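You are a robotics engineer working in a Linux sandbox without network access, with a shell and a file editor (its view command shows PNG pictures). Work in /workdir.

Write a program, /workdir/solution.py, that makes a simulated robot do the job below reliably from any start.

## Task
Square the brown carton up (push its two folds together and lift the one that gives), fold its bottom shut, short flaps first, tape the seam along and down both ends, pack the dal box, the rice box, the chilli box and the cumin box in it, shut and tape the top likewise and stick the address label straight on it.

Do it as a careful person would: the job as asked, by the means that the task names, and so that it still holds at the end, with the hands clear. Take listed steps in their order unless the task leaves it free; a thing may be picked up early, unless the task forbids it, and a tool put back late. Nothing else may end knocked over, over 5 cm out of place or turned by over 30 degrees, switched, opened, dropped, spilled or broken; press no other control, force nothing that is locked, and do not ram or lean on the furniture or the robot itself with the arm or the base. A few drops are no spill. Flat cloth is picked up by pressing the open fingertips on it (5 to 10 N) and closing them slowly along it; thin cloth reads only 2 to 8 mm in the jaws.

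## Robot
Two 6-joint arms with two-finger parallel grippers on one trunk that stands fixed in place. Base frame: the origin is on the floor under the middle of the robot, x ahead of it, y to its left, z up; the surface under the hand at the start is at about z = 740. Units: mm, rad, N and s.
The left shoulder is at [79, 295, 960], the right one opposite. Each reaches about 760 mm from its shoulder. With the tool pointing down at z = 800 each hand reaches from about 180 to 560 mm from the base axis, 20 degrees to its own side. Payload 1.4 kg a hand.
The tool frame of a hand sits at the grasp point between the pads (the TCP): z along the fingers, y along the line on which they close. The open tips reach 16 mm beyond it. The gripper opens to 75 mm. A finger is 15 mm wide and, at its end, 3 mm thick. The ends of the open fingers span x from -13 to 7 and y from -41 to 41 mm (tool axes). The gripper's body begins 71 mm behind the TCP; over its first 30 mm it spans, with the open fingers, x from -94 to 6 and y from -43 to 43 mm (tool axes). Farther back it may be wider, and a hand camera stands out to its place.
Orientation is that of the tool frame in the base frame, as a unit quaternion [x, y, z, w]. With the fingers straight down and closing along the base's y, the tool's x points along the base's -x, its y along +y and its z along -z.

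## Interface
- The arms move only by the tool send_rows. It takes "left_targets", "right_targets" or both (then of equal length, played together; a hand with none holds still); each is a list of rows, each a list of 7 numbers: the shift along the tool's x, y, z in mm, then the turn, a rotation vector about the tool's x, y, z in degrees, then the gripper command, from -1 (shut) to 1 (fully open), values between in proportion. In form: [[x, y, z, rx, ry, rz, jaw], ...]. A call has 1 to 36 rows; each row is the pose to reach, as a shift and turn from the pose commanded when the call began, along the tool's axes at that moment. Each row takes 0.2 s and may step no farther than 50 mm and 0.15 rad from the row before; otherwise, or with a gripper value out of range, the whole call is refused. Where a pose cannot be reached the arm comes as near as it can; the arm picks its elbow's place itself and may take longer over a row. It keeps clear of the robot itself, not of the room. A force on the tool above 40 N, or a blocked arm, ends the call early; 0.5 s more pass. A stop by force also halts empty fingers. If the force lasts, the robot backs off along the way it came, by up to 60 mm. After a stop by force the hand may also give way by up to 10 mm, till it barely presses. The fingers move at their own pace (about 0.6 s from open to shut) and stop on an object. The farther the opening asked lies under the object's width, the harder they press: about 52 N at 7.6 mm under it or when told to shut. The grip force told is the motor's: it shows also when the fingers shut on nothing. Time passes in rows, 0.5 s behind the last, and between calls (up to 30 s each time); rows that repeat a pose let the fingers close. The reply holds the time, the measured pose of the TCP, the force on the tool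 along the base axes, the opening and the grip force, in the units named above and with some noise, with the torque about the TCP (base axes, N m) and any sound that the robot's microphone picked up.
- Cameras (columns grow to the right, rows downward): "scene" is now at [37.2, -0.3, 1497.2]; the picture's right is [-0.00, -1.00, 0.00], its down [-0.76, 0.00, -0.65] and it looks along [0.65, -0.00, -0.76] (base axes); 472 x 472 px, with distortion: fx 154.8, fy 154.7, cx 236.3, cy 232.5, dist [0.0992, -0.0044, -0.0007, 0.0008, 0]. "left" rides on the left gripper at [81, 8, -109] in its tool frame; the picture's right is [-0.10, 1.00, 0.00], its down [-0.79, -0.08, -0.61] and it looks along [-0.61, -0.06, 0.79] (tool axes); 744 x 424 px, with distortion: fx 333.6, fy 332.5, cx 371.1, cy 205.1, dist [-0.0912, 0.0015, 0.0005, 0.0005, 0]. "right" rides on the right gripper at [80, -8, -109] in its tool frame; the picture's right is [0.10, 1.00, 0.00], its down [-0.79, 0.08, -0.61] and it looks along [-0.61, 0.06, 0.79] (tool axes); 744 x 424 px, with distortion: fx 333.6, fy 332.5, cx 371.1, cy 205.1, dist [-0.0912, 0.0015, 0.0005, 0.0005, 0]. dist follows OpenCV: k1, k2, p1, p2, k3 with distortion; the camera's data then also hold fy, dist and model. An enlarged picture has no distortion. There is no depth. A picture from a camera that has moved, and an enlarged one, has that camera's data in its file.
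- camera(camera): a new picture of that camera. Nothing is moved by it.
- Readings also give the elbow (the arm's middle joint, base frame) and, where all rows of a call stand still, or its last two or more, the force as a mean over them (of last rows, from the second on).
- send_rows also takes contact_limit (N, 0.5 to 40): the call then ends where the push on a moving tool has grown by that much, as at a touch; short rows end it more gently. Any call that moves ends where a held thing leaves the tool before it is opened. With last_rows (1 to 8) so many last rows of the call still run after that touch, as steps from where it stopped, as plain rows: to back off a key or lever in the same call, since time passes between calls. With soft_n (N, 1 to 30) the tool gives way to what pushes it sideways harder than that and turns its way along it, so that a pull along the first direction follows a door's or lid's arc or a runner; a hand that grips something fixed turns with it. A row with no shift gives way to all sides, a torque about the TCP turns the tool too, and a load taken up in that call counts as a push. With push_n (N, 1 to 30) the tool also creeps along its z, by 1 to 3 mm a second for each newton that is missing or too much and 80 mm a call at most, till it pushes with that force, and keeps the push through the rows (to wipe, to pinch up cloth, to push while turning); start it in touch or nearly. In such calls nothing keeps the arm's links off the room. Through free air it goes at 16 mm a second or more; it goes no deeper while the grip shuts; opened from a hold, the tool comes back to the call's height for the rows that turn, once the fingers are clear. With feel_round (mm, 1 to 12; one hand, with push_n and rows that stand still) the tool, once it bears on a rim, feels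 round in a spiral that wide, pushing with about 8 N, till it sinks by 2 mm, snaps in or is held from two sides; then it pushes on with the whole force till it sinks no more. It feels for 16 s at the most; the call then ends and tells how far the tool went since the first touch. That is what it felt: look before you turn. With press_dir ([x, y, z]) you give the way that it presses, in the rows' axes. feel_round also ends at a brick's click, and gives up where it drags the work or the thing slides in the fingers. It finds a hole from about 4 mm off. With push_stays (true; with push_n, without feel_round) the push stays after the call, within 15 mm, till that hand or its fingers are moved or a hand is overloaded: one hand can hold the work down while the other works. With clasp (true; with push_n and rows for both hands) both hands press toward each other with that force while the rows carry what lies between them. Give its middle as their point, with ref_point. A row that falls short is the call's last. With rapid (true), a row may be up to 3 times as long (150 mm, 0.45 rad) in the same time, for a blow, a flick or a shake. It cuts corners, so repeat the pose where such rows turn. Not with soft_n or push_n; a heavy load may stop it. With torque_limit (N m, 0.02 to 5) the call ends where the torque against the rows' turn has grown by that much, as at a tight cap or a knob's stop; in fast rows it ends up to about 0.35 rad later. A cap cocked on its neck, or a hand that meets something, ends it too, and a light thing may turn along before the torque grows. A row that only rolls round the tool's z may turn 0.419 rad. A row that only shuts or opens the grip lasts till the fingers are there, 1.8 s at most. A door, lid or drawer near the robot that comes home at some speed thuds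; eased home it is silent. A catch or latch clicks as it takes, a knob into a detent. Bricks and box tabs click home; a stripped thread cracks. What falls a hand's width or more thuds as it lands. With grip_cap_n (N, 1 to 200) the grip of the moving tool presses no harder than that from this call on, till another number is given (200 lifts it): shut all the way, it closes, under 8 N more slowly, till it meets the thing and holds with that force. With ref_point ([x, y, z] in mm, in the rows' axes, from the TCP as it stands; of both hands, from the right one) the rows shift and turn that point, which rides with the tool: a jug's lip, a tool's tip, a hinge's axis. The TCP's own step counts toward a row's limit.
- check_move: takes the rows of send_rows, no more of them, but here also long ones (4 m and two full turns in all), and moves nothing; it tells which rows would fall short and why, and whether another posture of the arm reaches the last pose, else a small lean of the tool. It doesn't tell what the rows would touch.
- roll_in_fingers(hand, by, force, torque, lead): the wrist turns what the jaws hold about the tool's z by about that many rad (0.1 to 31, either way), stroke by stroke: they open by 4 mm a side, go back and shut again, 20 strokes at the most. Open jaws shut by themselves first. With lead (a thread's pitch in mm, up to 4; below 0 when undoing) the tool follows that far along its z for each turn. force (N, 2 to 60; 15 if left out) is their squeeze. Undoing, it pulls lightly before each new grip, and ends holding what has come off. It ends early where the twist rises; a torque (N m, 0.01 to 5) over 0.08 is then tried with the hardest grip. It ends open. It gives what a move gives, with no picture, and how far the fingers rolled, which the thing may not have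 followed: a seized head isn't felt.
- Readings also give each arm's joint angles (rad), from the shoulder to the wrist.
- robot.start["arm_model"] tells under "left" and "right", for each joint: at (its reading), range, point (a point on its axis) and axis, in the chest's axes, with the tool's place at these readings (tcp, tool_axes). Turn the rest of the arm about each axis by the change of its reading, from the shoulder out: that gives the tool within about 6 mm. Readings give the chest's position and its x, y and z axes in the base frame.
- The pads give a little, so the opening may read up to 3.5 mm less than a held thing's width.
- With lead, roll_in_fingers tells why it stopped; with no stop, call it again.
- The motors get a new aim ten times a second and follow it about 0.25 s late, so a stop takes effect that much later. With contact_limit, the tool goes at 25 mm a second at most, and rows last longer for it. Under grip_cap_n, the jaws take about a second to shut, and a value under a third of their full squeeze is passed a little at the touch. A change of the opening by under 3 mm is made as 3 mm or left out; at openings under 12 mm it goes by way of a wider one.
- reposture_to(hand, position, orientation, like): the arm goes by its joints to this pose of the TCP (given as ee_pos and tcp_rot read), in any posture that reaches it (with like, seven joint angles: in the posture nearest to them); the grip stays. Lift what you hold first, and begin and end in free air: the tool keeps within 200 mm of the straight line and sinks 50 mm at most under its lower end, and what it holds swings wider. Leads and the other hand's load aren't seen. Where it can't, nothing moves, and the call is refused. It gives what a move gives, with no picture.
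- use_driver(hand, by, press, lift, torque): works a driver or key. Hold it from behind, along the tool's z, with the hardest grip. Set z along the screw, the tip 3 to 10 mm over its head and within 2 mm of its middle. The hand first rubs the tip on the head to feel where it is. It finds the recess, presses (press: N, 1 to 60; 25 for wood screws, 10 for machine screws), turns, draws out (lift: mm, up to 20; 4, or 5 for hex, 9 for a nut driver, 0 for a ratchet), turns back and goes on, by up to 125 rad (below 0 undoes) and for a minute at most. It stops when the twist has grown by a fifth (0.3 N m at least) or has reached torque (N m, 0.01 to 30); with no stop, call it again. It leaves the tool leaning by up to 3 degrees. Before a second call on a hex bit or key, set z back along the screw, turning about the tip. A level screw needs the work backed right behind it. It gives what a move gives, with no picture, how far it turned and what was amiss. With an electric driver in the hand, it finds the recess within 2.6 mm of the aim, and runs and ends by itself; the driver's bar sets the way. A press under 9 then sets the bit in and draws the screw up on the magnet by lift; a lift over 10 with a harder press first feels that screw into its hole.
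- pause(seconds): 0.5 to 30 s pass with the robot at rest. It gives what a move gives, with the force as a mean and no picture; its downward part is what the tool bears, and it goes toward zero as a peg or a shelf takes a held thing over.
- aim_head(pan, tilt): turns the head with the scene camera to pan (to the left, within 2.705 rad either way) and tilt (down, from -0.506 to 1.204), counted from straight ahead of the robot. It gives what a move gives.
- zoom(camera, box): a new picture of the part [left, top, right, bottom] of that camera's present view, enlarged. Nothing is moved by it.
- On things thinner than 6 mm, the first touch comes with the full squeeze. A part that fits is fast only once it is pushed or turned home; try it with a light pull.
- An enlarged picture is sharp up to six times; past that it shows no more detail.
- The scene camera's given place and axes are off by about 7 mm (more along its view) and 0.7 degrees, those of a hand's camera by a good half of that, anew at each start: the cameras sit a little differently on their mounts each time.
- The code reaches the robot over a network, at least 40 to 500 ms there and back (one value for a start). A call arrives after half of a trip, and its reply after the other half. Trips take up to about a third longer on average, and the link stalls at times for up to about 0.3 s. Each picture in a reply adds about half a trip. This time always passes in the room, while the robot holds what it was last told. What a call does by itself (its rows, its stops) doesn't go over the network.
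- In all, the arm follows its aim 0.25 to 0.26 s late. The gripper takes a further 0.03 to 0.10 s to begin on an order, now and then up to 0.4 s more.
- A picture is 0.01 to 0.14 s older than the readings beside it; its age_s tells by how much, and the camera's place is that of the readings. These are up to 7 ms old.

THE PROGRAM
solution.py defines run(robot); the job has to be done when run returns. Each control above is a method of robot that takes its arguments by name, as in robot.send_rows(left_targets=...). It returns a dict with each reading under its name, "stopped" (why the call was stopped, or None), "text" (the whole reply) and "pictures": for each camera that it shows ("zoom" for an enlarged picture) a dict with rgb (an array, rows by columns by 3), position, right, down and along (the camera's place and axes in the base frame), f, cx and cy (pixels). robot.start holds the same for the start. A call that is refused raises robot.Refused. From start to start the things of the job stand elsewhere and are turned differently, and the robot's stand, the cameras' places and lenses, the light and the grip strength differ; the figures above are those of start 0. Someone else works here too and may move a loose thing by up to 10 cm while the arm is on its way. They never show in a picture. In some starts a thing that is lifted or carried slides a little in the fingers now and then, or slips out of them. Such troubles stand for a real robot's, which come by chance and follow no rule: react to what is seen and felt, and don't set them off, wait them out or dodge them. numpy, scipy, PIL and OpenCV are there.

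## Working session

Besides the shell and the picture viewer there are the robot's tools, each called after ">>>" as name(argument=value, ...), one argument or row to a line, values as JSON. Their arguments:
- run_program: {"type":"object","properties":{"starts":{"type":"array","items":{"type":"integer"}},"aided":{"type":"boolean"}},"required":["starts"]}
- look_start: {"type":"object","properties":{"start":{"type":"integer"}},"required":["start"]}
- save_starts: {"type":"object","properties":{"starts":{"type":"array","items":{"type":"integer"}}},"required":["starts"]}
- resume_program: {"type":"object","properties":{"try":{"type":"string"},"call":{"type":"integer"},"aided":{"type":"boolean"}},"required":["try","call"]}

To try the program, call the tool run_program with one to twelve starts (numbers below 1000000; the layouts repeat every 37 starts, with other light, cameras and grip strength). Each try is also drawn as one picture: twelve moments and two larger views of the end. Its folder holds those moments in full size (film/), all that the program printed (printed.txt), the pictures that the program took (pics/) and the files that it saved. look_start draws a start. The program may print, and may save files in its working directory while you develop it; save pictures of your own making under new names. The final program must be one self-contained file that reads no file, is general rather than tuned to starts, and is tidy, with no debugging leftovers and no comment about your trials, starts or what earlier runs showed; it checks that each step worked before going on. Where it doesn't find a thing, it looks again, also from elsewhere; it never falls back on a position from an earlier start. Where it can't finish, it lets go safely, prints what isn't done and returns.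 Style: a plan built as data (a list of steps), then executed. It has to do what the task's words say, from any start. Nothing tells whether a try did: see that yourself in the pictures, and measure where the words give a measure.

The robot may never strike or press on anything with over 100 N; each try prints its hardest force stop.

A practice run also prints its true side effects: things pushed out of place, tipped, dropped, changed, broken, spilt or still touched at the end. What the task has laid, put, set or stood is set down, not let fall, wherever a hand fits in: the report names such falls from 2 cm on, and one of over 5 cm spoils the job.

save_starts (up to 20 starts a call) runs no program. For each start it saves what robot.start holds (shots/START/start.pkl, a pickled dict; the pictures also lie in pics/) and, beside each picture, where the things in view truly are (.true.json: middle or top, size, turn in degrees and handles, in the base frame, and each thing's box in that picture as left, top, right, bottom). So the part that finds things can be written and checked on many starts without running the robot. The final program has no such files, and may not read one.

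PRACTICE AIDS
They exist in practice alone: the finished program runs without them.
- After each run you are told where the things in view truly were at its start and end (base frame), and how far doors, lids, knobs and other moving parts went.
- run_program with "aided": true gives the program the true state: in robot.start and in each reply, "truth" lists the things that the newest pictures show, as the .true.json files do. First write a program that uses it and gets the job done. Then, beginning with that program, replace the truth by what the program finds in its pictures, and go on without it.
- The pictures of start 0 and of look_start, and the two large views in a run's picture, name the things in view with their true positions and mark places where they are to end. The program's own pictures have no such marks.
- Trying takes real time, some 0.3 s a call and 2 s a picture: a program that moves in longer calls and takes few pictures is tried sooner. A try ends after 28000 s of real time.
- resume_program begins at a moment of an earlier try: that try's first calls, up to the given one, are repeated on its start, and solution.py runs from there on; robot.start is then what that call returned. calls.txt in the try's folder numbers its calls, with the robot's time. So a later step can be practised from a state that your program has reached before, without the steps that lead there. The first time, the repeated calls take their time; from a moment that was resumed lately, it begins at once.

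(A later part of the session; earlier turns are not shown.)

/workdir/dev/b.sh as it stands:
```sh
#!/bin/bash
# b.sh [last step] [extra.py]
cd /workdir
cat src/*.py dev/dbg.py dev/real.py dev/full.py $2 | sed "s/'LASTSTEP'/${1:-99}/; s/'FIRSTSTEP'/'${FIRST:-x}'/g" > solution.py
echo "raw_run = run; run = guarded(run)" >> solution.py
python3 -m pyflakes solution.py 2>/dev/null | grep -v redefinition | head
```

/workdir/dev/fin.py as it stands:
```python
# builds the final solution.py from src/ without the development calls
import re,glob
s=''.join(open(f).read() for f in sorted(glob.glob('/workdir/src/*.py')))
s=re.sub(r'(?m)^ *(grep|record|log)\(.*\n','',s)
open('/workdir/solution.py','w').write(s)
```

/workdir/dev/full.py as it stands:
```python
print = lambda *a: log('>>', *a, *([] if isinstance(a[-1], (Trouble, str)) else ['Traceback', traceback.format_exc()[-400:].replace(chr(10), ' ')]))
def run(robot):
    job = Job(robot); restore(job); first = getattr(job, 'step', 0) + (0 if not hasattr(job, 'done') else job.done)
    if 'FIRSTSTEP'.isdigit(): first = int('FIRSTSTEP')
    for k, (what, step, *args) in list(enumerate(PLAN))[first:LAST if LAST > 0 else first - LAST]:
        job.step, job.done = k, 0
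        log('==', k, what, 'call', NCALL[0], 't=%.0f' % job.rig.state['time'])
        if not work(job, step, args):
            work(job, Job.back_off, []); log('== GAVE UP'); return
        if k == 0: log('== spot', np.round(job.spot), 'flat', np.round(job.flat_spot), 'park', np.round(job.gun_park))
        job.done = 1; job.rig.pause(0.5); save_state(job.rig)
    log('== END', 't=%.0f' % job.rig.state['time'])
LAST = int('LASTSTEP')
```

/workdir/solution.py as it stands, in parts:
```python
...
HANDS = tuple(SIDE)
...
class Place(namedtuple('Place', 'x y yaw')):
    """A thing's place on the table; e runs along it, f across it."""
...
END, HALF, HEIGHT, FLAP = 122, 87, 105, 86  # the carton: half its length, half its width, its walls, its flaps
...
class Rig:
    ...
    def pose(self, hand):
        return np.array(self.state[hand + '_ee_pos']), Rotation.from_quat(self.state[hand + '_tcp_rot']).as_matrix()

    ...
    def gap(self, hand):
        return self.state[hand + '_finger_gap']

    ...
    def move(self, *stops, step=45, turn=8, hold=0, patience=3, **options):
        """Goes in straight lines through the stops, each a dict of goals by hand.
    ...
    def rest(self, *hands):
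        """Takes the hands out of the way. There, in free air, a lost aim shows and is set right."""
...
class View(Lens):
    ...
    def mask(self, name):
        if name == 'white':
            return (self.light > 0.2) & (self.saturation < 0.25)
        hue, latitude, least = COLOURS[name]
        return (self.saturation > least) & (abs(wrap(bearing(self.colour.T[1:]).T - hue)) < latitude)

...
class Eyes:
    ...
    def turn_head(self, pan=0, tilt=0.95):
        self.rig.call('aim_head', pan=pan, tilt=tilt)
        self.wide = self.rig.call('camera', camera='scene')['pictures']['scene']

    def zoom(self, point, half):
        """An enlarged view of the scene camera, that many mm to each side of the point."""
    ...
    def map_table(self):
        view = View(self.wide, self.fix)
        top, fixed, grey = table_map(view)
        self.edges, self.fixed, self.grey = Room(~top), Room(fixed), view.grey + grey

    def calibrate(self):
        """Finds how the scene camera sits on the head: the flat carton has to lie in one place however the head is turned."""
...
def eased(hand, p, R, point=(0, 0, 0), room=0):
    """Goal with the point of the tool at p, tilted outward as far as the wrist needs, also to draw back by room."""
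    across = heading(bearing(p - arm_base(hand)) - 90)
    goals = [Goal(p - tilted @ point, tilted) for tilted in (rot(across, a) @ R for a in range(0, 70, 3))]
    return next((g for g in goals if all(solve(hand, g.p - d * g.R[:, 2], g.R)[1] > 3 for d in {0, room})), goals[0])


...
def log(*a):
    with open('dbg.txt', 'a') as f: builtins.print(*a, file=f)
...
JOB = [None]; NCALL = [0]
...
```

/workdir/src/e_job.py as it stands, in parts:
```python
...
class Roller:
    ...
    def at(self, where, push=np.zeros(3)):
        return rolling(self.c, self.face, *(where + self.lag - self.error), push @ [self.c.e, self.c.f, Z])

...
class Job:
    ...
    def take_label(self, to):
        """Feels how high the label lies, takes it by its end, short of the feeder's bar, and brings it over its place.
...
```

```bash
cd /workdir && cat > /tmp/y.py <<'E'
def run(robot):
    job = Job(robot); JOB[0] = job; E = job.eyes
    job.rig.rest(); E.turn_head(); E.map_table()
    job.carton = job.spot = Place(449, 24, 93)
    def held(place):
        v = E.zoom(place.at(z=880), 150)
        n = v.mask('white').sum()
        log('white', n, 'gap', job.rig.gap('right'))
        return place
    E.held_label = held
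    job.take_label(Place(420, -40, 93))
    log('== END')
E
dev/b.sh 99 /tmp/y.py; python3 -c "import ast;ast.parse(open('solution.py').read())"; sed -n 58,100p src/e_job.py
```

```text
    def look(self, shape):
        found = self.eyes.carton(self.carton, shape)
        self.carton, self.joints = found.place, found.joints
        return self.carton

    def follow(self, shape):
        self.carton = self.eyes.follow(self.carton, shape)
        return self.carton

    def strayed(self, leeway=1):
        return self.carton.distance(self.spot) > 50 * leeway or abs(self.carton.yaw - self.spot.yaw) > 13 * leeway

    def free_hand(self, hand):
        rig = self.rig
        self.loads.pop(hand, None)
        rig.jaws(hand, 70)
        p, R = rig.pose(hand)
        rig.move({hand: eased(hand, p + max(30, (990 if self.carton.distance(Place(*p)) < 150 else 900) - p[2]) * Z, R)})
        rig.rest(hand)

    def back_off(self):
        """Sets down what the hands carry and takes them out of the way."""
        rig = self.rig
        self.bridge, self.pressed = None, False
        for hand in ('right', 'left'):
            p, R = rig.pose(hand)
            if hand in self.loads and rig.gap(hand) > 10:
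                rig.move({hand: eased(hand, p + max(80, 1020 - p[2]) * Z, R)}, step=20)
                self.loads[hand]()
            elif self.carton and np.linalg.norm(p - REST[hand].p) > 30:
                rig.move({hand: eased(hand, p - 35 * R[:, 2] + 25 * Z, R)}, step=15)
                self.free_hand(hand)

    # -- making room

    def survey(self):
        rig, eyes = self.rig, self.eyes
        rig.move({h: eased(h, rig.pose(h)[0] + 40 * Z, rig.pose(h)[1]) for h in HANDS})
        rig.rest()
        eyes.calibrate()
        self.look('lying')
        self.gun = self.gun_home = eyes.gun(None)
```

>>> run_program(
  starts=[148,0,37,74,111,149],
)

```text
start 148: the program ran to its end; ended at 10 s after 9 calls; force stops 0; side effects: none; picture: runs/134_start148/film.png
truly, at the start (base frame, mm): brown carton middle [464.0, -39.0, 742.0], turned -83.0 degrees; dal box middle [422.0, 170.0, 773.0], turned 120.0 degrees; brown carton inside top [420.0, -44.0, 828.0], turned -83.0 degrees; rice box middle [521.0, 298.0, 773.0], turned 52.0 degrees; chilli box middle [383.0, 316.0, 770.0], turned 91.0 degrees; cumin box middle [666.0, 181.0, 770.0], turned -6.0 degrees; address label middle [777.0, -376.0, 815.0], turned -111.0 degrees; brown carton front bottom flap middle [371.0, -50.0, 742.0], turned to 0.0 degrees (shut 90.0, open 0.0); brown carton left bottom flap middle [371.0, -15.0, 749.0], turned to 0.0 degrees (shut 90.0, open 0.0); brown carton back bottom flap middle [393.0, -219.0, 752.0], turned to 0.0 degrees (shut 90.0, open 0.0); brown carton left wall middle [460.0, -4.0, 749.0], turned to 2.0 degrees (shut 90.0, open 0.0); brown carton back wall middle [486.0, -207.0, 752.0], turned to 178.0 degrees (shut 90.0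, open 0.0); brown carton left top flap middle [549.0, 8.0, 749.0], turned to 0.0 degrees (shut 90.0, open 0.0); brown carton front top flap middle [557.0, -27.0, 742.0], turned to 0.0 degrees (shut 90.0, open 0.0); brown carton back top flap middle [579.0, -195.0, 752.0], turned to 0.0 degrees (shut 90.0, open 0.0)
truly, at the end (base frame, mm): brown carton middle [464.0, -39.0, 742.0], turned -83.0 degrees; dal box middle [422.0, 170.0, 773.0], turned 120.0 degrees; brown carton inside top [420.0, -44.0, 828.0], turned -83.0 degrees; rice box middle [521.0, 298.0, 773.0], turned 52.0 degrees; chilli box middle [383.0, 316.0, 770.0], turned 91.0 degrees; cumin box middle [666.0, 181.0, 770.0], turned -6.0 degrees; address label middle [777.0, -376.0, 815.0], turned -111.0 degrees; label feeder middle [802.0, -386.0, 777.0], turned -111.0 degrees; brown carton back top flap middle [579.0, -195.0, 752.0], turned to 0.0 degrees (shut 90.0, open 0.0); red tape gun middle [538.0, -502.0, 769.0], turned 5.0 degrees; brown carton back wall middle [486.0, -207.0, 752.0], turned to 178.0 degrees (shut 90.0, open 0.0); brown carton back bottom flap middle [393.0, -219.0, 752.0], turned to 0.0 degrees (shut 90.0, open 0.0); brown carton left top flap middle [549.0, 8.0, 749.0], turned to 0.0 degrees (shut 90.0, open 0.0); brown carton left wall middle [460.0, -4.0, 749.0], turned to 2.0 degrees (shut 90.0, open 0.0); brown carton front bottom flap middle [371.0, -50.0, 742.0], turned to 0.0 degrees (shut 90.0, open 0.0); brown carton left bottom flap middle [371.0, -15.0, 749.0], turned to 0.0 degrees (shut 90.0, open 0.0)
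truly, parts that move: brown carton front bottom flap turns from 90 (shut) to 0 (open) degrees: 0 at the start, 0 to 0 on the way, 0 at the end; brown carton left bottom flap turns from 90 (shut) to 0 (open) degrees: 0 at the start, 0 to 0 on the way, 0 at the end; brown carton back bottom flap turns from 90 (shut) to 0 (open) degrees: 0 at the start, 0 to 0 on the way, 0 at the end; brown carton left wall turns from 90 (shut) to 0 (open) degrees: 2 at the start, 2 to 2 on the way, 2 at the end; brown carton back wall turns from 90 (shut) to 0 (open) degrees: 178 at the start, 178 to 178 on the way, 178 at the end; brown carton left top flap turns from 90 (shut) to 0 (open) degrees: 0 at the start, 0 to 0 on the way, 0 at the end; brown carton front top flap turns from 90 (shut) to 0 (open) degrees: 0 at the start, 0 to 0 on the way, 0 at the end; brown carton back top flap turns from 90 (shut) to 0 (open) degrees: 0 at the start, 0 to 0 on the way, 0 at the end

start 0: the program ran to its end; ended at 9 s after 9 calls; force stops 0; side effects: none; picture: runs/134_start0/film.png
truly, at the start (base frame, mm): dal box middle [422.0, 170.0, 773.0], turned 120.0 degrees; brown carton inside top [420.0, -44.0, 828.0], turned -83.0 degrees; rice box middle [521.0, 297.0, 773.0], turned 52.0 degrees; chilli box middle [383.0, 316.0, 770.0], turned 91.0 degrees; cumin box middle [666.0, 181.0, 770.0], turned -6.0 degrees; address label middle [777.0, -377.0, 815.0], turned -111.0 degrees; brown carton front bottom flap middle [371.0, -51.0, 742.0], turned to 0.0 degrees (shut 90.0, open 0.0); brown carton left bottom flap middle [371.0, -15.0, 749.0], turned to 0.0 degrees (shut 90.0, open 0.0); brown carton back bottom flap middle [393.0, -219.0, 752.0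], turned to 0.0 degrees (shut 90.0, open 0.0); brown carton left wall middle [460.0, -4.0, 749.0], turned to 2.0 degrees (shut 90.0, open 0.0); brown carton back wall middle [486.0, -207.0, 752.0], turned to 178.0 degrees (shut 90.0, open 0.0); brown carton front top flap middle [557.0, -27.0, 742.0], turned to 0.0 degrees (shut 90.0, open 0.0); brown carton left top flap middle [549.0, 7.0, 749.0], turned to 0.0 degrees (shut 90.0, open 0.0); brown carton back top flap middle [579.0, -196.0, 752.0], turned to 0.0 degrees (shut 90.0, open 0.0)
truly, at the end (base frame, mm): dal box middle [422.0, 170.0, 773.0], turned 120.0 degrees; brown carton inside top [420.0, -44.0, 828.0], turned -83.0 degrees; rice box middle [521.0, 297.0, 773.0], turned 52.0 degrees; chilli box middle [383.0, 316.0, 770.0], turned 91.0 degrees; cumin box middle [666.0, 181.0, 770.0], turned -6.0 degrees; address label middle [777.0, -377.0, 815.0], turned -111.0 degrees; label feeder middle [801.0, -386.0, 777.0], turned -111.0 degrees; red tape gun middle [538.0, -503.0, 769.0], turned 5.0 degrees; brown carton back top flap middle [579.0, -196.0, 752.0], turned to 0.0 degrees (shut 90.0, open 0.0); brown carton back wall middle [486.0, -207.0, 752.0], turned to 178.0 degrees (shut 90.0, open 0.0); brown carton back bottom flap middle [393.0, -219.0, 752.0], turned to 0.0 degrees (shut 90.0, open 0.0); brown carton left top flap middle [549.0, 7.0, 749.0], turned to 0.0 degrees (shut 90.0, open 0.0); brown carton left wall middle [460.0, -4.0, 749.0], turned to 2.0 degrees (shut 90.0, open 0.0); brown carton front bottom flap middle [371.0, -51.0, 742.0], turned to 0.0 degrees (shut 90.0, open 0.0)
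truly, parts that move: brown carton front bottom flap turns from 90 (shut) to 0 (open) degrees: 0 at the start, 0 to 0 on the way, 0 at the end; brown carton left bottom flap turns from 90 (shut) to 0 (open) degrees: 0 at the start, 0 to 0 on the way, 0 at the end; brown carton back bottom flap turns from 90 (shut) to 0 (open) degrees: 0 at the start, 0 to 0 on the way, 0 at the end; brown carton left wall turns from 90 (shut) to 0 (open) degrees: 2 at the start, 2 to 2 on the way, 2 at the end; brown carton back wall turns from 90 (shut) to 0 (open) degrees: 178 at the start, 178 to 178 on the way, 178 at the end; brown carton front top flap turns from 90 (shut) to 0 (open) degrees: 0 at the start, 0 to 0 on the way, 0 at the end; brown carton left top flap turns from 90 (shut) to 0 (open) degrees: 0 at the start, 0 to 0 on the way, 0 at the end; brown carton back top flap turns from 90 (shut) to 0 (open) degrees: 0 at the start, 0 to 0 on the way, 0 at the end

start 37: the program ran to its end; ended at 14 s after 9 calls; force stops 0; side effects: none; picture: runs/134_start37/film.png
truly, at the start (base frame, mm): dal box middle [422.0, 170.0, 773.0], turned 120.0 degrees; brown carton inside top [420.0, -44.0, 828.0], turned -83.0 degrees; rice box middle [521.0, 297.0, 773.0], turned 52.0 degrees; chilli box middle [383.0, 316.0, 770.0], turned 91.0 degrees; cumin box middle [666.0, 181.0, 770.0], turned -6.0 degrees; address label middle [777.0, -377.0, 815.0], turned -111.0 degrees; brown carton left bottom flap middle [371.0, -15.0, 749.0], turned to 0.0 degrees (shut 90.0, open 0.0); brown carton front bottom flap middle [371.0, -51.0, 742.0], turned to 0.0 degrees (shut 90.0, open 0.0); brown carton back bottom flap middle [393.0, -219.0, 752.0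], turned to 0.0 degrees (shut 90.0, open 0.0); brown carton left wall middle [460.0, -4.0, 749.0], turned to 2.0 degrees (shut 90.0, open 0.0); brown carton back wall middle [486.0, -207.0, 752.0], turned to 178.0 degrees (shut 90.0, open 0.0); brown carton left top flap middle [549.0, 7.0, 749.0], turned to 0.0 degrees (shut 90.0, open 0.0); brown carton front top flap middle [557.0, -27.0, 742.0], turned to 0.0 degrees (shut 90.0, open 0.0); brown carton back top flap middle [579.0, -196.0, 752.0], turned to 0.0 degrees (shut 90.0, open 0.0)
truly, at the end (base frame, mm): dal box middle [422.0, 170.0, 773.0], turned 120.0 degrees; brown carton inside top [420.0, -44.0, 828.0], turned -83.0 degrees; rice box middle [521.0, 297.0, 773.0], turned 52.0 degrees; chilli box middle [383.0, 316.0, 770.0], turned 91.0 degrees; cumin box middle [666.0, 181.0, 770.0], turned -6.0 degrees; address label middle [777.0, -377.0, 815.0], turned -111.0 degrees; label feeder middle [801.0, -386.0, 777.0], turned -111.0 degrees; brown carton back top flap middle [579.0, -196.0, 752.0], turned to 0.0 degrees (shut 90.0, open 0.0); red tape gun middle [538.0, -503.0, 769.0], turned 5.0 degrees; brown carton back wall middle [486.0, -207.0, 752.0], turned to 178.0 degrees (shut 90.0, open 0.0); brown carton back bottom flap middle [393.0, -219.0, 752.0], turned to 0.0 degrees (shut 90.0, open 0.0); brown carton left top flap middle [549.0, 7.0, 749.0], turned to 0.0 degrees (shut 90.0, open 0.0); brown carton left wall middle [460.0, -4.0, 749.0], turned to 2.0 degrees (shut 90.0, open 0.0); brown carton front bottom flap middle [371.0, -51.0, 742.0], turned to 0.0 degrees (shut 90.0, open 0.0); leaflet middle [885.0, 55.0, 873.0], turned -83.0 degrees
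truly, parts that move: brown carton left bottom flap turns from 90 (shut) to 0 (open) degrees: 0 at the start, 0 to 0 on the way, 0 at the end; brown carton front bottom flap turns from 90 (shut) to 0 (open) degrees: 0 at the start, 0 to 0 on the way, 0 at the end; brown carton back bottom flap turns from 90 (shut) to 0 (open) degrees: 0 at the start, 0 to 0 on the way, 0 at the end; brown carton left wall turns from 90 (shut) to 0 (open) degrees: 2 at the start, 2 to 2 on the way, 2 at the end; brown carton back wall turns from 90 (shut) to 0 (open) degrees: 178 at the start, 178 to 178 on the way, 178 at the end; brown carton left top flap turns from 90 (shut) to 0 (open) degrees: 0 at the start, 0 to 0 on the way, 0 at the end; brown carton front top flap turns from 90 (shut) to 0 (open) degrees: 0 at the start, 0 to 0 on the way, 0 at the end; brown carton back top flap turns from 90 (shut) to 0 (open) degrees: 0 at the start, 0 to 0 on the way, 0 at the end

start 74: the program ran to its end; ended at 13 s after 9 calls; force stops 0; side effects: none; picture: runs/134_start74/film.png
truly, at the start (base frame, mm): dal box middle [422.0, 170.0, 773.0], turned 120.0 degrees; brown carton inside top [420.0, -44.0, 828.0], turned -83.0 degrees; rice box middle [521.0, 297.0, 773.0], turned 52.0 degrees; chilli box middle [383.0, 316.0, 770.0], turned 91.0 degrees; cumin box middle [666.0, 181.0, 770.0], turned -6.0 degrees; address label middle [777.0, -377.0, 815.0], turned -111.0 degrees; brown carton front bottom flap middle [371.0, -51.0, 742.0], turned to 0.0 degrees (shut 90.0, open 0.0); brown carton left bottom flap middle [371.0, -15.0, 749.0], turned to 0.0 degrees (shut 90.0, open 0.0); brown carton back bottom flap middle [393.0, -219.0, 752.0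], turned to 0.0 degrees (shut 90.0, open 0.0); brown carton left wall middle [460.0, -4.0, 749.0], turned to 2.0 degrees (shut 90.0, open 0.0); brown carton back wall middle [486.0, -207.0, 752.0], turned to 178.0 degrees (shut 90.0, open 0.0); brown carton front top flap middle [557.0, -27.0, 742.0], turned to 0.0 degrees (shut 90.0, open 0.0); brown carton left top flap middle [549.0, 7.0, 749.0], turned to 0.0 degrees (shut 90.0, open 0.0); brown carton back top flap middle [579.0, -196.0, 752.0], turned to 0.0 degrees (shut 90.0, open 0.0)
truly, at the end (base frame, mm): dal box middle [422.0, 170.0, 773.0], turned 120.0 degrees; brown carton inside top [420.0, -44.0, 828.0], turned -83.0 degrees; rice box middle [521.0, 297.0, 773.0], turned 52.0 degrees; chilli box middle [383.0, 316.0, 770.0], turned 91.0 degrees; cumin box middle [666.0, 181.0, 770.0], turned -6.0 degrees; address label middle [777.0, -377.0, 815.0], turned -111.0 degrees; label feeder middle [801.0, -386.0, 777.0], turned -111.0 degrees; red tape gun middle [538.0, -503.0, 769.0], turned 5.0 degrees; brown carton back top flap middle [579.0, -196.0, 752.0], turned to 0.0 degrees (shut 90.0, open 0.0); brown carton back wall middle [486.0, -207.0, 752.0], turned to 178.0 degrees (shut 90.0, open 0.0); brown carton back bottom flap middle [393.0, -219.0, 752.0], turned to 0.0 degrees (shut 90.0, open 0.0); brown carton front top flap middle [557.0, -27.0, 742.0], turned to 0.0 degrees (shut 90.0, open 0.0); brown carton left top flap middle [549.0, 7.0, 749.0], turned to 0.0 degrees (shut 90.0, open 0.0); brown carton left wall middle [460.0, -4.0, 749.0], turned to 2.0 degrees (shut 90.0, open 0.0); brown carton front bottom flap middle [371.0, -51.0, 742.0], turned to 0.0 degrees (shut 90.0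, open 0.0)
truly, parts that move: brown carton front bottom flap turns from 90 (shut) to 0 (open) degrees: 0 at the start, 0 to 0 on the way, 0 at the end; brown carton left bottom flap turns from 90 (shut) to 0 (open) degrees: 0 at the start, 0 to 0 on the way, 0 at the end; brown carton back bottom flap turns from 90 (shut) to 0 (open) degrees: 0 at the start, 0 to 0 on the way, 0 at the end; brown carton left wall turns from 90 (shut) to 0 (open) degrees: 2 at the start, 2 to 2 on the way, 2 at the end; brown carton back wall turns from 90 (shut) to 0 (open) degrees: 178 at the start, 178 to 178 on the way, 178 at the end; brown carton front top flap turns from 90 (shut) to 0 (open) degrees: 0 at the start, 0 to 0 on the way, 0 at the end; brown carton left top flap turns from 90 (shut) to 0 (open) degrees: 0 at the start, 0 to 0 on the way, 0 at the end; brown carton back top flap turns from 90 (shut) to 0 (open) degrees: 0 at the start, 0 to 0 on the way, 0 at the end

start 111: the program ran to its end; ended at 13 s after 9 calls; force stops 0; side effects: none; picture: runs/134_start111/film.png
truly, at the start (base frame, mm): brown carton middle [464.0, -39.0, 742.0], turned -83.0 degrees; dal box middle [422.0, 170.0, 773.0], turned 120.0 degrees; brown carton inside top [420.0, -44.0, 828.0], turned -83.0 degrees; rice box middle [521.0, 298.0, 773.0], turned 52.0 degrees; chilli box middle [383.0, 316.0, 770.0], turned 91.0 degrees; cumin box middle [666.0, 181.0, 770.0], turned -6.0 degrees; address label middle [777.0, -376.0, 815.0], turned -111.0 degrees; brown carton front bottom flap middle [371.0, -50.0, 742.0], turned to 0.0 degrees (shut 90.0, open 0.0); brown carton left bottom flap middle [371.0, -15.0, 749.0], turned to 0.0 degrees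 (shut 90.0, open 0.0); brown carton back bottom flap middle [393.0, -219.0, 752.0], turned to 0.0 degrees (shut 90.0, open 0.0); brown carton left wall middle [460.0, -4.0, 749.0], turned to 2.0 degrees (shut 90.0, open 0.0); brown carton back wall middle [486.0, -207.0, 752.0], turned to 178.0 degrees (shut 90.0, open 0.0); brown carton left top flap middle [549.0, 8.0, 749.0], turned to 0.0 degrees (shut 90.0, open 0.0); brown carton front top flap middle [557.0, -27.0, 742.0], turned to 0.0 degrees (shut 90.0, open 0.0); brown carton back top flap middle [579.0, -195.0, 752.0], turned to 0.0 degrees (shut 90.0, open 0.0)
truly, at the end (base frame, mm): brown carton middle [464.0, -39.0, 742.0], turned -83.0 degrees; dal box middle [422.0, 170.0, 773.0], turned 120.0 degrees; brown carton inside top [420.0, -44.0, 828.0], turned -83.0 degrees; rice box middle [521.0, 298.0, 773.0], turned 52.0 degrees; chilli box middle [383.0, 316.0, 770.0], turned 91.0 degrees; cumin box middle [666.0, 181.0, 770.0], turned -6.0 degrees; address label middle [777.0, -376.0, 815.0], turned -111.0 degrees; brown carton back top flap middle [579.0, -195.0, 752.0], turned to 0.0 degrees (shut 90.0, open 0.0); label feeder middle [802.0, -386.0, 777.0], turned -111.0 degrees; red tape gun middle [538.0, -502.0, 769.0], turned 5.0 degrees; brown carton back wall middle [486.0, -207.0, 752.0], turned to 178.0 degrees (shut 90.0, open 0.0); brown carton back bottom flap middle [393.0, -219.0, 752.0], turned to 0.0 degrees (shut 90.0, open 0.0); brown carton front top flap middle [557.0, -27.0, 742.0], turned to 0.0 degrees (shut 90.0, open 0.0); brown carton left top flap middle [549.0, 8.0, 749.0], turned to 0.0 degrees (shut 90.0, open 0.0); brown carton left wall middle [460.0, -4.0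, 749.0], turned to 2.0 degrees (shut 90.0, open 0.0); brown carton front bottom flap middle [371.0, -50.0, 742.0], turned to 0.0 degrees (shut 90.0, open 0.0)
truly, parts that move: brown carton front bottom flap turns from 90 (shut) to 0 (open) degrees: 0 at the start, 0 to 0 on the way, 0 at the end; brown carton left bottom flap turns from 90 (shut) to 0 (open) degrees: 0 at the start, 0 to 0 on the way, 0 at the end; brown carton back bottom flap turns from 90 (shut) to 0 (open) degrees: 0 at the start, 0 to 0 on the way, 0 at the end; brown carton left wall turns from 90 (shut) to 0 (open) degrees: 2 at the start, 2 to 2 on the way, 2 at the end; brown carton back wall turns from 90 (shut) to 0 (open) degrees: 178 at the start, 178 to 178 on the way, 178 at the end; brown carton left top flap turns from 90 (shut) to 0 (open) degrees: 0 at the start, 0 to 0 on the way, 0 at the end; brown carton front top flap turns from 90 (shut) to 0 (open) degrees: 0 at the start, 0 to 0 on the way, 0 at the end; brown carton back top flap turns from 90 (shut) to 0 (open) degrees: 0 at the start, 0 to 0 on the way, 0 at the end

start 149: the program ran to its end; ended at 9 s after 9 calls; force stops 0; side effects: none; picture: runs/134_start149/film.png
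truly, at the start (base frame, mm): dal box middle [343.0, 328.0, 773.0], turned -91.0 degrees; brown carton inside top [468.0, -33.0, 828.0], turned -109.0 degrees; rice box middle [603.0, 177.0, 773.0], turned -172.0 degrees; chilli box middle [718.0, 269.0, 770.0], turned -42.0 degrees; cumin box middle [384.0, 216.0, 770.0], turned 122.0 degrees; address label middle [687.0, -345.0, 815.0], turned -90.0 degrees; brown carton back bottom flap middle [367.0, -178.0, 752.0], turned to 0.0 degrees (shut 90.0, open 0.0); brown carton front bottom flap middle [422.0, -17.0, 742.0], turned to 0.0 degrees (shut 90.0, open 0.0); brown carton back wall middle [455.0, -209.0, 752.0], turned to 178.0 degrees (shut 90.0, open 0.0); brown carton left bottom flap middle [437.0, 15.0, 749.0], turned to 0.0 degrees (shut 90.0, open 0.0); brown carton left wall middle [522.0, -15.0, 749.0], turned to 2.0 degrees (shut 90.0, open 0.0); brown carton back top flap middle [544.0, -239.0, 752.0], turned to 0.0 degrees (shut 90.0, open 0.0); brown carton front top flap middle [599.0, -78.0, 742.0], turned to 0.0 degrees (shut 90.0, open 0.0); brown carton left top flap middle [607.0, -44.0, 749.0], turned to 0.0 degrees (shut 90.0, open 0.0); red tape gun middle [491.0, -461.0, 769.0], turned 10.0 degrees
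truly, at the end (base frame, mm): dal box middle [343.0, 328.0, 773.0], turned -91.0 degrees; brown carton inside top [468.0, -33.0, 828.0], turned -109.0 degrees; rice box middle [603.0, 177.0, 773.0], turned -172.0 degrees; chilli box middle [718.0, 269.0, 770.0], turned -42.0 degrees; cumin box middle [384.0, 216.0, 770.0], turned 122.0 degrees; address label middle [687.0, -345.0, 815.0], turned -90.0 degrees; brown carton back top flap middle [544.0, -239.0, 752.0], turned to 0.0 degrees (shut 90.0, open 0.0); red tape gun middle [491.0, -461.0, 769.0], turned 10.0 degrees; label feeder middle [713.0, -345.0, 777.0], turned -90.0 degrees; brown carton back wall middle [455.0, -209.0, 752.0], turned to 178.0 degrees (shut 90.0, open 0.0); brown carton back bottom flap middle [367.0, -178.0, 752.0], turned to 0.0 degrees (shut 90.0, open 0.0); brown carton front top flap middle [599.0, -78.0, 742.0], turned to 0.0 degrees (shut 90.0, open 0.0); brown carton left top flap middle [607.0, -44.0, 749.0], turned to 0.0 degrees (shut 90.0, open 0.0); brown carton left wall middle [522.0, -15.0, 749.0], turned to 2.0 degrees (shut 90.0, open 0.0); brown carton front bottom flap middle [422.0, -17.0, 742.0], turned to 0.0 degrees (shut 90.0, open 0.0); brown carton left bottom flap middle [437.0, 15.0, 749.0], turned to 0.0 degrees (shut 90.0, open 0.0)
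truly, parts that move: brown carton back bottom flap turns from 90 (shut) to 0 (open) degrees: 0 at the start, 0 to 0 on the way, 0 at the end; brown carton front bottom flap turns from 90 (shut) to 0 (open) degrees: 0 at the start, 0 to 0 on the way, 0 at the end; brown carton back wall turns from 90 (shut) to 0 (open) degrees: 178 at the start, 178 to 178 on the way, 178 at the end; brown carton left bottom flap turns from 90 (shut) to 0 (open) degrees: 0 at the start, 0 to 0 on the way, 0 at the end; brown carton left wall turns from 90 (shut) to 0 (open) degrees: 2 at the start, 2 to 2 on the way, 2 at the end; brown carton back top flap turns from 90 (shut) to 0 (open) degrees: 0 at the start, 0 to 0 on the way, 0 at the end; brown carton front top flap turns from 90 (shut) to 0 (open) degrees: 0 at the start, 0 to 0 on the way, 0 at the end; brown carton left top flap turns from 90 (shut) to 0 (open) degrees: 0 at the start, 0 to 0 on the way, 0 at the end
```

```bash
cd /workdir && cut -c1-400 runs/134_start148/dbg.txt | tail -8; sed -n 100,108p src/e_job.py; cat dev/real.py | head -40
```

```text
   search 0 815 right
), pack(e)), f)                                         ~~~~~~~~~~~^^^^^^^^^^^^^^^^^^^^^^^^^^^^^^^^^^^^^^^^^^^^^^^^^^^^^^^^^^^^^^^^^^^^^^^^^ AttributeError: Can't get local object 'run.<locals>.held' 
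        self.gun = self.gun_home = eyes.gun(None)
        self.label = eyes.label(None)
        self.boxes = {name: eyes.box(name, None)[0] for name in BOXES}
        self.choose_spots()

    def choose_spots(self):
        """Where the carton is squared up and worked on, and where the gun lies meanwhile."""
        edges, fixed, feeder = self.eyes.edges, self.eyes.fixed, Room(covered(self.label, FEEDER_SHAPE))
        spots = [Place(60 + r * cos(a), r * sin(a), 87 + a) for a in range(-10, 21, 2) for r in range(340, 431, 10)]
def record(rig, name, info):
    pic = dict(list(rig.state['pictures'].values())[0]); pic['rgb'] = cv2.imencode('.png', pic['rgb'])[1]; E = JOB[0].eyes
    with open('looks.pkl', 'ab') as f: pickle.dump(dict(name=name, info=info, pic=pic, truth={t['name']: t for t in rig.state.get('truth', [])}, time=rig.state['time'], poses={h: rig.pose(h) for h in HANDS}, fix=E.fix, grey=E.grey), f)
def truth_place(rig, what, yaw, shape=None):
    t = T(rig, {'carton': 'brown carton inside', 'tape gun': 'red tape gun', 'label': 'address label'}.get(what, what))
    if t is None: return None
    if what == 'carton':
        p = Place(*t['top'][:2], yaw + wrap(t['yaw'] - yaw, 180)); return p.moved(t=44.5) if shape == 'lying' else p
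    if what == 'tape gun': return Place(*t['centre'][:2], yaw + wrap(t['yaw'] - yaw)).moved(*((-55, 17) if t['tilt'] < 90 else (-62, -17)))
    return Place(*t['centre'][:2], yaw + wrap(t['yaw'] + 90 * (what == 'label') - yaw, 180))
def compare(rig, what, place, note, shape=None, tol=7):
    tol += 8 * what.endswith('box')
    tp = place and truth_place(rig, what, place.yaw, shape); e = np.r_[tp.local(place.at()), place.yaw - tp.yaw].round() if tp else None
    with open('err.txt', 'a') as f: builtins.print(round(rig.state['time']), what, shape, note, place and np.round(place), e, file=f)
    if place is None or tp and (np.abs(e) > [tol, tol, 3]).any(): log('   ?eye', what, shape, note, place and np.round(place), 'err', e)
def patch_eyes():
    find, cm, bb, gb, cal, srch = Eyes.find, Eyes.carton, Eyes.box_below, Eyes.gun_below, Eyes.calibrate, Eyes.searches
    def f(self, what, finder, guess, *a):
        m = find(self, what, finder, guess, *a); shape = getattr(self, '_shape', None) if what == 'carton' else None
        record(self.rig, what, ('scene', guess and tuple(guess), shape))
        if self.fix.any(): compare(self.rig, what, m.place, '%.2f %s' % (m.score, m.joints[1:] if isinstance(m.joints, Box) else np.round(m.joints)), shape)
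        if guess and m.place.distance(guess) > 30: log('   moved', what, np.round(guess), np.round(m.place))
        return m
    def c(self, guess, shape): self._shape = shape; return cm(self, guess, shape)
    def b(self, name, guess):
        p = bb(self, name, guess); record(self.rig, name + ' box', ('left', tuple(guess), None)); compare(self.rig, name + ' box', p[0], 'hand %s' % str(p[1] and p[1][1:]), tol=14); return p
    def g(self, guess, spread):
        p = gb(self, guess, spread); record(self.rig, 'tape gun', ('right', tuple(guess), None)); compare(self.rig, 'tape gun', p, 'hand%d rise %d' % (spread, self.gun_rise), tol=14 + spread); return p
    def k(self): cal(self); log('   fix', self.fix.round(2))
    def s(self, z, hand):
        for n, v in enumerate(srch(self, z, hand)):
            if n or JOB[0].spot: log('   search', n, z, hand)
            yield v
    Eyes.find, Eyes.carton, Eyes.box_below, Eyes.gun_below, Eyes.calibrate, Eyes.searches = f, c, b, g, k, s
patch_eyes()
def gun_true(rig):
    t = T(rig, 'red tape gun')
    if t is None or 'handles' not in t: return None
    p, R = rig.pose('right'); F = JOB[0].eyes.gun_face; u0, w0 = R[:, 0], -F * R[:, 2]; G0 = np.column_stack([u0, np.cross(u0, w0), w0]); c = np.array(t['centre'], float)
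    def f(x):
```

```bash
cd /workdir && cat > /tmp/y.py <<'E'
def held(self, place):
    v = self.zoom(place.at(z=880), 150)
    log('white', v.mask('white').sum(), 'gap', self.rig.gap('right'))
    return place
Eyes.held_label = held
def run(robot):
    job = Job(robot); JOB[0] = job; E = job.eyes
    job.rig.move({h: eased(h, job.rig.pose(h)[0] + 40 * Z, job.rig.pose(h)[1]) for h in HANDS})
    job.rig.rest(); E.calibrate()
    job.carton = job.spot = Place(449, 24, 93)
    job.take_label(Place(420, -40, 93))
    log('== END')
E
dev/b.sh 99 /tmp/y.py; python3 -c "import ast;ast.parse(open('solution.py').read())"
```

```text
(no output)
```

>>> run_program(
  starts=[148,111,149],
)

```text
start 148: the program ran to its end; ended at 51 s after 38 calls; force stops 0; side effects: kit label is still touched; picture: runs/135_start148/film.png
truly, at the start (base frame, mm): brown carton middle [464.0, -39.0, 742.0], turned -83.0 degrees; dal box middle [422.0, 170.0, 773.0], turned 120.0 degrees; brown carton inside top [420.0, -44.0, 828.0], turned -83.0 degrees; rice box middle [521.0, 298.0, 773.0], turned 52.0 degrees; chilli box middle [383.0, 316.0, 770.0], turned 91.0 degrees; cumin box middle [666.0, 181.0, 770.0], turned -6.0 degrees; address label middle [777.0, -376.0, 815.0], turned -111.0 degrees; brown carton front bottom flap middle [371.0, -50.0, 742.0], turned to 0.0 degrees (shut 90.0, open 0.0); brown carton left bottom flap middle [371.0, -15.0, 749.0], turned to 0.0 degrees (shut 90.0, open 0.0); brown carton back bottom flap middle [393.0, -219.0, 752.0], turned to 0.0 degrees (shut 90.0, open 0.0); brown carton left wall middle [460.0, -4.0, 749.0], turned to 2.0 degrees (shut 90.0, open 0.0); brown carton back wall middle [486.0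, -207.0, 752.0], turned to 178.0 degrees (shut 90.0, open 0.0); brown carton left top flap middle [549.0, 8.0, 749.0], turned to 0.0 degrees (shut 90.0, open 0.0); brown carton front top flap middle [557.0, -27.0, 742.0], turned to 0.0 degrees (shut 90.0, open 0.0); brown carton back top flap middle [579.0, -195.0, 752.0], turned to 0.0 degrees (shut 90.0, open 0.0)
truly, at the end (base frame, mm): brown carton middle [464.0, -39.0, 742.0], turned -83.0 degrees; dal box middle [422.0, 170.0, 773.0], turned 120.0 degrees; brown carton inside top [420.0, -44.0, 828.0], turned -83.0 degrees; rice box middle [521.0, 298.0, 773.0], turned 52.0 degrees; chilli box middle [383.0, 316.0, 770.0], turned 91.0 degrees; cumin box middle [666.0, 181.0, 770.0], turned -6.0 degrees; address label middle [422.0, -44.0, 859.0], turned 2.0 degrees; brown carton front bottom flap middle [371.0, -50.0, 742.0], turned to 0.0 degrees (shut 90.0, open 0.0); brown carton left bottom flap middle [371.0, -15.0, 749.0], turned to 0.0 degrees (shut 90.0, open 0.0); brown carton left wall middle [460.0, -4.0, 749.0], turned to 2.0 degrees (shut 90.0, open 0.0); brown carton back bottom flap middle [393.0, -219.0, 752.0], turned to 0.0 degrees (shut 90.0, open 0.0); brown carton back wall middle [486.0, -207.0, 752.0], turned to 178.0 degrees (shut 90.0, open 0.0); brown carton front top flap middle [557.0, -27.0, 742.0], turned to 0.0 degrees (shut 90.0, open 0.0); brown carton left top flap middle [549.0, 8.0, 749.0], turned to 0.0 degrees (shut 90.0, open 0.0); brown carton back top flap middle [579.0, -195.0, 752.0], turned to 0.0 degrees (shut 90.0, open 0.0)
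truly, parts that move: brown carton front bottom flap turns from 90 (shut) to 0 (open) degrees: 0 at the start, 0 to 0 on the way, 0 at the end; brown carton left bottom flap turns from 90 (shut) to 0 (open) degrees: 0 at the start, 0 to 0 on the way, 0 at the end; brown carton back bottom flap turns from 90 (shut) to 0 (open) degrees: 0 at the start, 0 to 0 on the way, 0 at the end; brown carton left wall turns from 90 (shut) to 0 (open) degrees: 2 at the start, 2 to 2 on the way, 2 at the end; brown carton back wall turns from 90 (shut) to 0 (open) degrees: 178 at the start, 178 to 178 on the way, 178 at the end; brown carton left top flap turns from 90 (shut) to 0 (open) degrees: 0 at the start, 0 to 0 on the way, 0 at the end; brown carton front top flap turns from 90 (shut) to 0 (open) degrees: 0 at the start, 0 to 0 on the way, 0 at the end; brown carton back top flap turns from 90 (shut) to 0 (open) degrees: 0 at the start, 0 to 0 on the way, 0 at the end

start 111: the program ran to its end; ended at 62 s after 38 calls; force stops 0; side effects: kit label is still touched; picture: runs/135_start111/film.png
truly, at the start (base frame, mm): brown carton middle [464.0, -39.0, 742.0], turned -83.0 degrees; dal box middle [422.0, 170.0, 773.0], turned 120.0 degrees; brown carton inside top [420.0, -44.0, 828.0], turned -83.0 degrees; rice box middle [521.0, 298.0, 773.0], turned 52.0 degrees; chilli box middle [383.0, 316.0, 770.0], turned 91.0 degrees; cumin box middle [666.0, 181.0, 770.0], turned -6.0 degrees; address label middle [777.0, -376.0, 815.0], turned -111.0 degrees; brown carton front bottom flap middle [371.0, -50.0, 742.0], turned to 0.0 degrees (shut 90.0, open 0.0); brown carton left bottom flap middle [371.0, -15.0, 749.0], turned to 0.0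 degrees (shut 90.0, open 0.0); brown carton back bottom flap middle [393.0, -219.0, 752.0], turned to 0.0 degrees (shut 90.0, open 0.0); brown carton left wall middle [460.0, -4.0, 749.0], turned to 2.0 degrees (shut 90.0, open 0.0); brown carton back wall middle [486.0, -207.0, 752.0], turned to 178.0 degrees (shut 90.0, open 0.0); brown carton left top flap middle [549.0, 8.0, 749.0], turned to 0.0 degrees (shut 90.0, open 0.0); brown carton front top flap middle [557.0, -27.0, 742.0], turned to 0.0 degrees (shut 90.0, open 0.0); brown carton back top flap middle [579.0, -195.0, 752.0], turned to 0.0 degrees (shut 90.0, open 0.0)
truly, at the end (base frame, mm): brown carton middle [464.0, -39.0, 742.0], turned -83.0 degrees; dal box middle [422.0, 170.0, 773.0], turned 120.0 degrees; brown carton inside top [420.0, -44.0, 828.0], turned -83.0 degrees; rice box middle [521.0, 298.0, 773.0], turned 52.0 degrees; chilli box middle [383.0, 316.0, 770.0], turned 91.0 degrees; cumin box middle [666.0, 181.0, 770.0], turned -6.0 degrees; address label middle [426.0, -45.0, 860.0], turned 2.0 degrees; brown carton front bottom flap middle [371.0, -50.0, 742.0], turned to 0.0 degrees (shut 90.0, open 0.0); brown carton left bottom flap middle [371.0, -15.0, 749.0], turned to 0.0 degrees (shut 90.0, open 0.0); brown carton left wall middle [460.0, -4.0, 749.0], turned to 2.0 degrees (shut 90.0, open 0.0); brown carton back bottom flap middle [393.0, -219.0, 752.0], turned to 0.0 degrees (shut 90.0, open 0.0); brown carton back wall middle [486.0, -207.0, 752.0], turned to 178.0 degrees (shut 90.0, open 0.0); brown carton front top flap middle [557.0, -27.0, 742.0], turned to 0.0 degrees (shut 90.0, open 0.0); brown carton left top flap middle [549.0, 8.0, 749.0], turned to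 0.0 degrees (shut 90.0, open 0.0); brown carton back top flap middle [579.0, -195.0, 752.0], turned to 0.0 degrees (shut 90.0, open 0.0)
truly, parts that move: brown carton front bottom flap turns from 90 (shut) to 0 (open) degrees: 0 at the start, 0 to 0 on the way, 0 at the end; brown carton left bottom flap turns from 90 (shut) to 0 (open) degrees: 0 at the start, 0 to 0 on the way, 0 at the end; brown carton back bottom flap turns from 90 (shut) to 0 (open) degrees: 0 at the start, 0 to 0 on the way, 0 at the end; brown carton left wall turns from 90 (shut) to 0 (open) degrees: 2 at the start, 2 to 2 on the way, 2 at the end; brown carton back wall turns from 90 (shut) to 0 (open) degrees: 178 at the start, 178 to 178 on the way, 178 at the end; brown carton left top flap turns from 90 (shut) to 0 (open) degrees: 0 at the start, 0 to 0 on the way, 0 at the end; brown carton front top flap turns from 90 (shut) to 0 (open) degrees: 0 at the start, 0 to 0 on the way, 0 at the end; brown carton back top flap turns from 90 (shut) to 0 (open) degrees: 0 at the start, 0 to 0 on the way, 0 at the end

start 149: the program ran to its end; ended at 46 s after 38 calls; force stops 0; side effects: kit label is still touched; picture: runs/135_start149/film.png
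truly, at the start (base frame, mm): dal box middle [343.0, 328.0, 773.0], turned -91.0 degrees; brown carton inside top [468.0, -33.0, 828.0], turned -109.0 degrees; rice box middle [603.0, 177.0, 773.0], turned -172.0 degrees; chilli box middle [718.0, 269.0, 770.0], turned -42.0 degrees; cumin box middle [384.0, 216.0, 770.0], turned 122.0 degrees; address label middle [687.0, -345.0, 815.0], turned -90.0 degrees; brown carton back bottom flap middle [367.0, -178.0, 752.0], turned to 0.0 degrees (shut 90.0, open 0.0); brown carton front bottom flap middle [422.0, -17.0, 742.0], turned to 0.0 degrees (shut 90.0, open 0.0); brown carton back wall middle [455.0, -209.0, 752.0], turned to 178.0 degrees (shut 90.0, open 0.0); brown carton left bottom flap middle [437.0, 15.0, 749.0], turned to 0.0 degrees (shut 90.0, open 0.0); brown carton left wall middle [522.0, -15.0, 749.0], turned to 2.0 degrees (shut 90.0, open 0.0); brown carton back top flap middle [544.0, -239.0, 752.0], turned to 0.0 degrees (shut 90.0, open 0.0); brown carton front top flap middle [599.0, -78.0, 742.0], turned to 0.0 degrees (shut 90.0, open 0.0); brown carton left top flap middle [607.0, -44.0, 749.0], turned to 0.0 degrees (shut 90.0, open 0.0); red tape gun middle [491.0, -461.0, 769.0], turned 10.0 degrees
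truly, at the end (base frame, mm): brown carton middle [510.0, -48.0, 742.0], turned -109.0 degrees; dal box middle [343.0, 328.0, 773.0], turned -91.0 degrees; brown carton inside top [468.0, -33.0, 828.0], turned -109.0 degrees; rice box middle [603.0, 177.0, 773.0], turned -172.0 degrees; chilli box middle [718.0, 269.0, 770.0], turned -42.0 degrees; cumin box middle [384.0, 216.0, 770.0], turned 122.0 degrees; address label middle [420.0, -29.0, 852.0], turned 4.0 degrees; brown carton front bottom flap middle [422.0, -17.0, 742.0], turned to 0.0 degrees (shut 90.0, open 0.0); brown carton left bottom flap middle [437.0, 15.0, 749.0], turned to 0.0 degrees (shut 90.0, open 0.0); brown carton back bottom flap middle [367.0, -178.0, 752.0], turned to 0.0 degrees (shut 90.0, open 0.0); brown carton left wall middle [522.0, -15.0, 749.0], turned to 2.0 degrees (shut 90.0, open 0.0); brown carton back wall middle [455.0, -209.0, 752.0], turned to 178.0 degrees (shut 90.0, open 0.0); brown carton front top flap middle [599.0, -78.0, 742.0], turned to 0.0 degrees (shut 90.0, open 0.0); brown carton left top flap middle [607.0, -44.0, 749.0], turned to 0.0 degrees (shut 90.0, open 0.0); brown carton back top flap middle [544.0, -239.0, 752.0], turned to 0.0 degrees (shut 90.0, open 0.0); red tape gun middle [502.0, -465.0, 769.0], turned 6.0 degrees
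truly, parts that move: brown carton back bottom flap turns from 90 (shut) to 0 (open) degrees: 0 at the start, 0 to 0 on the way, 0 at the end; brown carton front bottom flap turns from 90 (shut) to 0 (open) degrees: 0 at the start, 0 to 0 on the way, 0 at the end; brown carton back wall turns from 90 (shut) to 0 (open) degrees: 178 at the start, 178 to 178 on the way, 178 at the end; brown carton left bottom flap turns from 90 (shut) to 0 (open) degrees: 0 at the start, 0 to 0 on the way, 0 at the end; brown carton left wall turns from 90 (shut) to 0 (open) degrees: 2 at the start, 2 to 2 on the way, 2 at the end; brown carton back top flap turns from 90 (shut) to 0 (open) degrees: 0 at the start, 0 to 0 on the way, 0 at the end; brown carton front top flap turns from 90 (shut) to 0 (open) degrees: 0 at the start, 0 to 0 on the way, 0 at the end; brown carton left top flap turns from 90 (shut) to 0 (open) degrees: 0 at the start, 0 to 0 on the way, 0 at the end
```

```bash
cd /workdir && for s in 148 111 149; do cut -c1-150 runs/135_start$s/dbg.txt | tail -5; done; grep -n "could not take the\|could not" runs/131_start*/printed.txt | cut -c1-140; sed -n 182,262p src/e_job.py
```

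```text
dispenser t=27 r tip[ 763 -373  825] e[21 -2 59] F[0 0 4] g0 
pinched t=37 r tip[ 739 -364  836] e[ 3 -1 18] F[-2  0  1] g1 
white 10478 gap 0.7
label [0. 0. 0.] t=50 r tip[422 -68 887] e[ 1 -1  2] F[-1  0  0] g1 
== END
dispenser t=35 r tip[ 765 -370  824] e[22 -1 59] F[-1  0  4] g0 
pinched t=47 r tip[ 742 -361  831] e[ 3  0 13] F[-3  0  3] g0 
white 10663 gap 0.4
label [0. 0. 0.] t=61 r tip[422 -67 887] e[1 0 2] F[0 0 1] g0 
== END
dispenser t=24 r tip[ 666 -346  804] e[13 -2 28] F[-1  0  3] g0 
pinched t=34 r tip[ 650 -346  810] e[ 5 -1 13] F[-1  0  2] g0 
white 17343 gap 0.3
label [0. 0. 0.] t=46 r tip[423 -67 886] e[1 0 1] F[0 0 0] g0 
== END
runs/131_start148/printed.txt:1:Trouble: could not take the dal box
            at, box = self.eyes.box(name, self.boxes[name])
            self.boxes[name] = at
            if box.height < box.length:
                return at, box
            way = np.sign(self.eyes.edges.lack(at.moved(-90), POINT, 200) - self.eyes.edges.lack(at.moved(90), POINT, 200) + 0.1)
            self.drag('left', at.at(5 * way, 0, TABLE + box.height), 80 * way * at.e, 3.5)
        raise Trouble('could not lay the %s box down' % name)

    def hindrance(self, at, box, grip):
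        """How awkward the grip is, and how close it brings the hand's camera or body to the carton once that stands."""
        p, R, _ = on_box(at, box, grip)['left']
        room = [max(np.abs(self.carton.local(p + R @ part)) - [END, HALF]) for part in (CAMERA['left'], HAND_BACK)]
        return awkward(at, box, grip) + bool(self.creased) * max(0, 50 - min(room))

    def take_box(self, name, grips, handicap):
        """Takes the box by the handiest of the grips. Returns the box as it lies and that grip."""
        rig, tried = self.rig, []
        for attempt in range(5):
            at, box = self.find_box(name)
            grip = min(grips, key=lambda g: self.hindrance(at, box, g) + handicap(box, g) + 10 * tried.count(g))
            tried.append(grip)
            rig.swing(on_box(at, box, grip, 130, 75))
            seen, near = self.spot_box(at, box, grip)
            if seen:
                self.boxes[name] = seen
                self.straddle(seen, near, grip)
                rig.jaws('left', 0, hold=5, grip_cap_n=SQUEEZE[name])
                if BOXES[name][1] - 8 < rig.gap('left') < 70:
                    self.loads['left'] = lambda: self.set_box(near, grip, seen)
                    return near, grip
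                rig.jaws('left', 75)
                rig.move(on_box(seen, near, grip, back=45))
            rig.move(on_box(at, box, grip, 130))
            rig.rest('left')
            if attempt:
                self.eyes.fallen.add(name)
        raise Trouble('could not take the %s box' % name)

    def spot_box(self, at, box, grip):
        """The place and size of the box as the hand sees it from just over the grip. The place is None unless two looks agree."""
        for look in range(2):
            self.rig.move(on_box(at, box, grip, 15, back=45), hold=3)
            seen, box = self.eyes.box_below(box.name, at)
            if not seen or box.height > box.length or seen.distance(at) > 70 or abs(seen.yaw - at.yaw) > 45:
                break
            if seen.distance(at) < 35 and abs(seen.yaw - at.yaw) < 20:
                return seen, box
            at = seen
        return None, box

    def straddle(self, at, box, grip):
        """Lowers the open fingers past the box. One that lies on its side leaves them little room, so they feel their way."""
        rig = self.rig
        for aside in (0, 6, -6, 12, -12):
            on = lambda back: on_box(at.moved(t=aside), box, grip, back=back)
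            rig.move(on(45), on(10), step=15, hold=2)
            grep(self, 'straddle %d' % aside) if box.width > 55 else 0
            if box.width < 55 or rig.lag('left') @ rig.pose('left')[1][:, 2] < 10:
                return rig.move(on(0), hold=2)
            rig.move(on(45))

    def carry(self, *stops, **options):
        self.rig.move(*stops, **options)
        if self.rig.gap('left') < 25:
            raise Slipped('the box is not in the fingers')

    def set_box(self, box, grip, to):
        rig = self.rig
        rig.swing(on_box(to, box, grip, 100), on_box(to, box, grip, 25))
        self.carry(on_box(to, box, grip), step=10, hold=1)
        rig.jaws('left', 75)
        del self.loads['left']
        rig.move(on_box(to, box, grip, back=45), on_box(to, box, grip, 130))
        self.boxes[box.name] = to
        rig.rest('left')

    def move_box(self, name, to):
        way = lambda box, grip: min((self.hindrance(p, box, grip), p) for p in (to, to.moved(turn=180)))
        box, grip = self.take_box(name, CARRYING_GRIPS, lambda box, grip: way(box, grip)[0])
        self.carry(on_box(self.boxes[name], box, grip, 100), step=25)
        self.set_box(box, grip, way(box, grip)[1])
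```

```bash
cd /workdir && python3 dev/fin.py; ls shots | tr '\n' ' '; ls -d runs/*start141 runs/*start145 runs/*start30 runs/*start34 runs/*start67 runs/*start71 2>/dev/null; ls shots/30/pics shots/34/pics 2>/dev/null
```

```text
0 1 10 11 12 13 14 15 16 17 18 19 2 20 21 22 23 24 25 26 27 28 29 3 30 31 32 33 34 35 36 4 5 6 7 8 9 runs/114_start67
runs/123_start30
runs/125_start30
runs/127_start141
runs/127_start145
shots/30/pics:
000_left.json
000_left.png
000_left.true.json
000_right.json
000_right.png
000_right.true.json
000_scene.json
000_scene.png
000_scene.true.json

shots/34/pics:
000_left.json
000_left.png
000_left.true.json
000_right.json
000_right.png
000_right.true.json
000_scene.json
000_scene.png
000_scene.true.json
```

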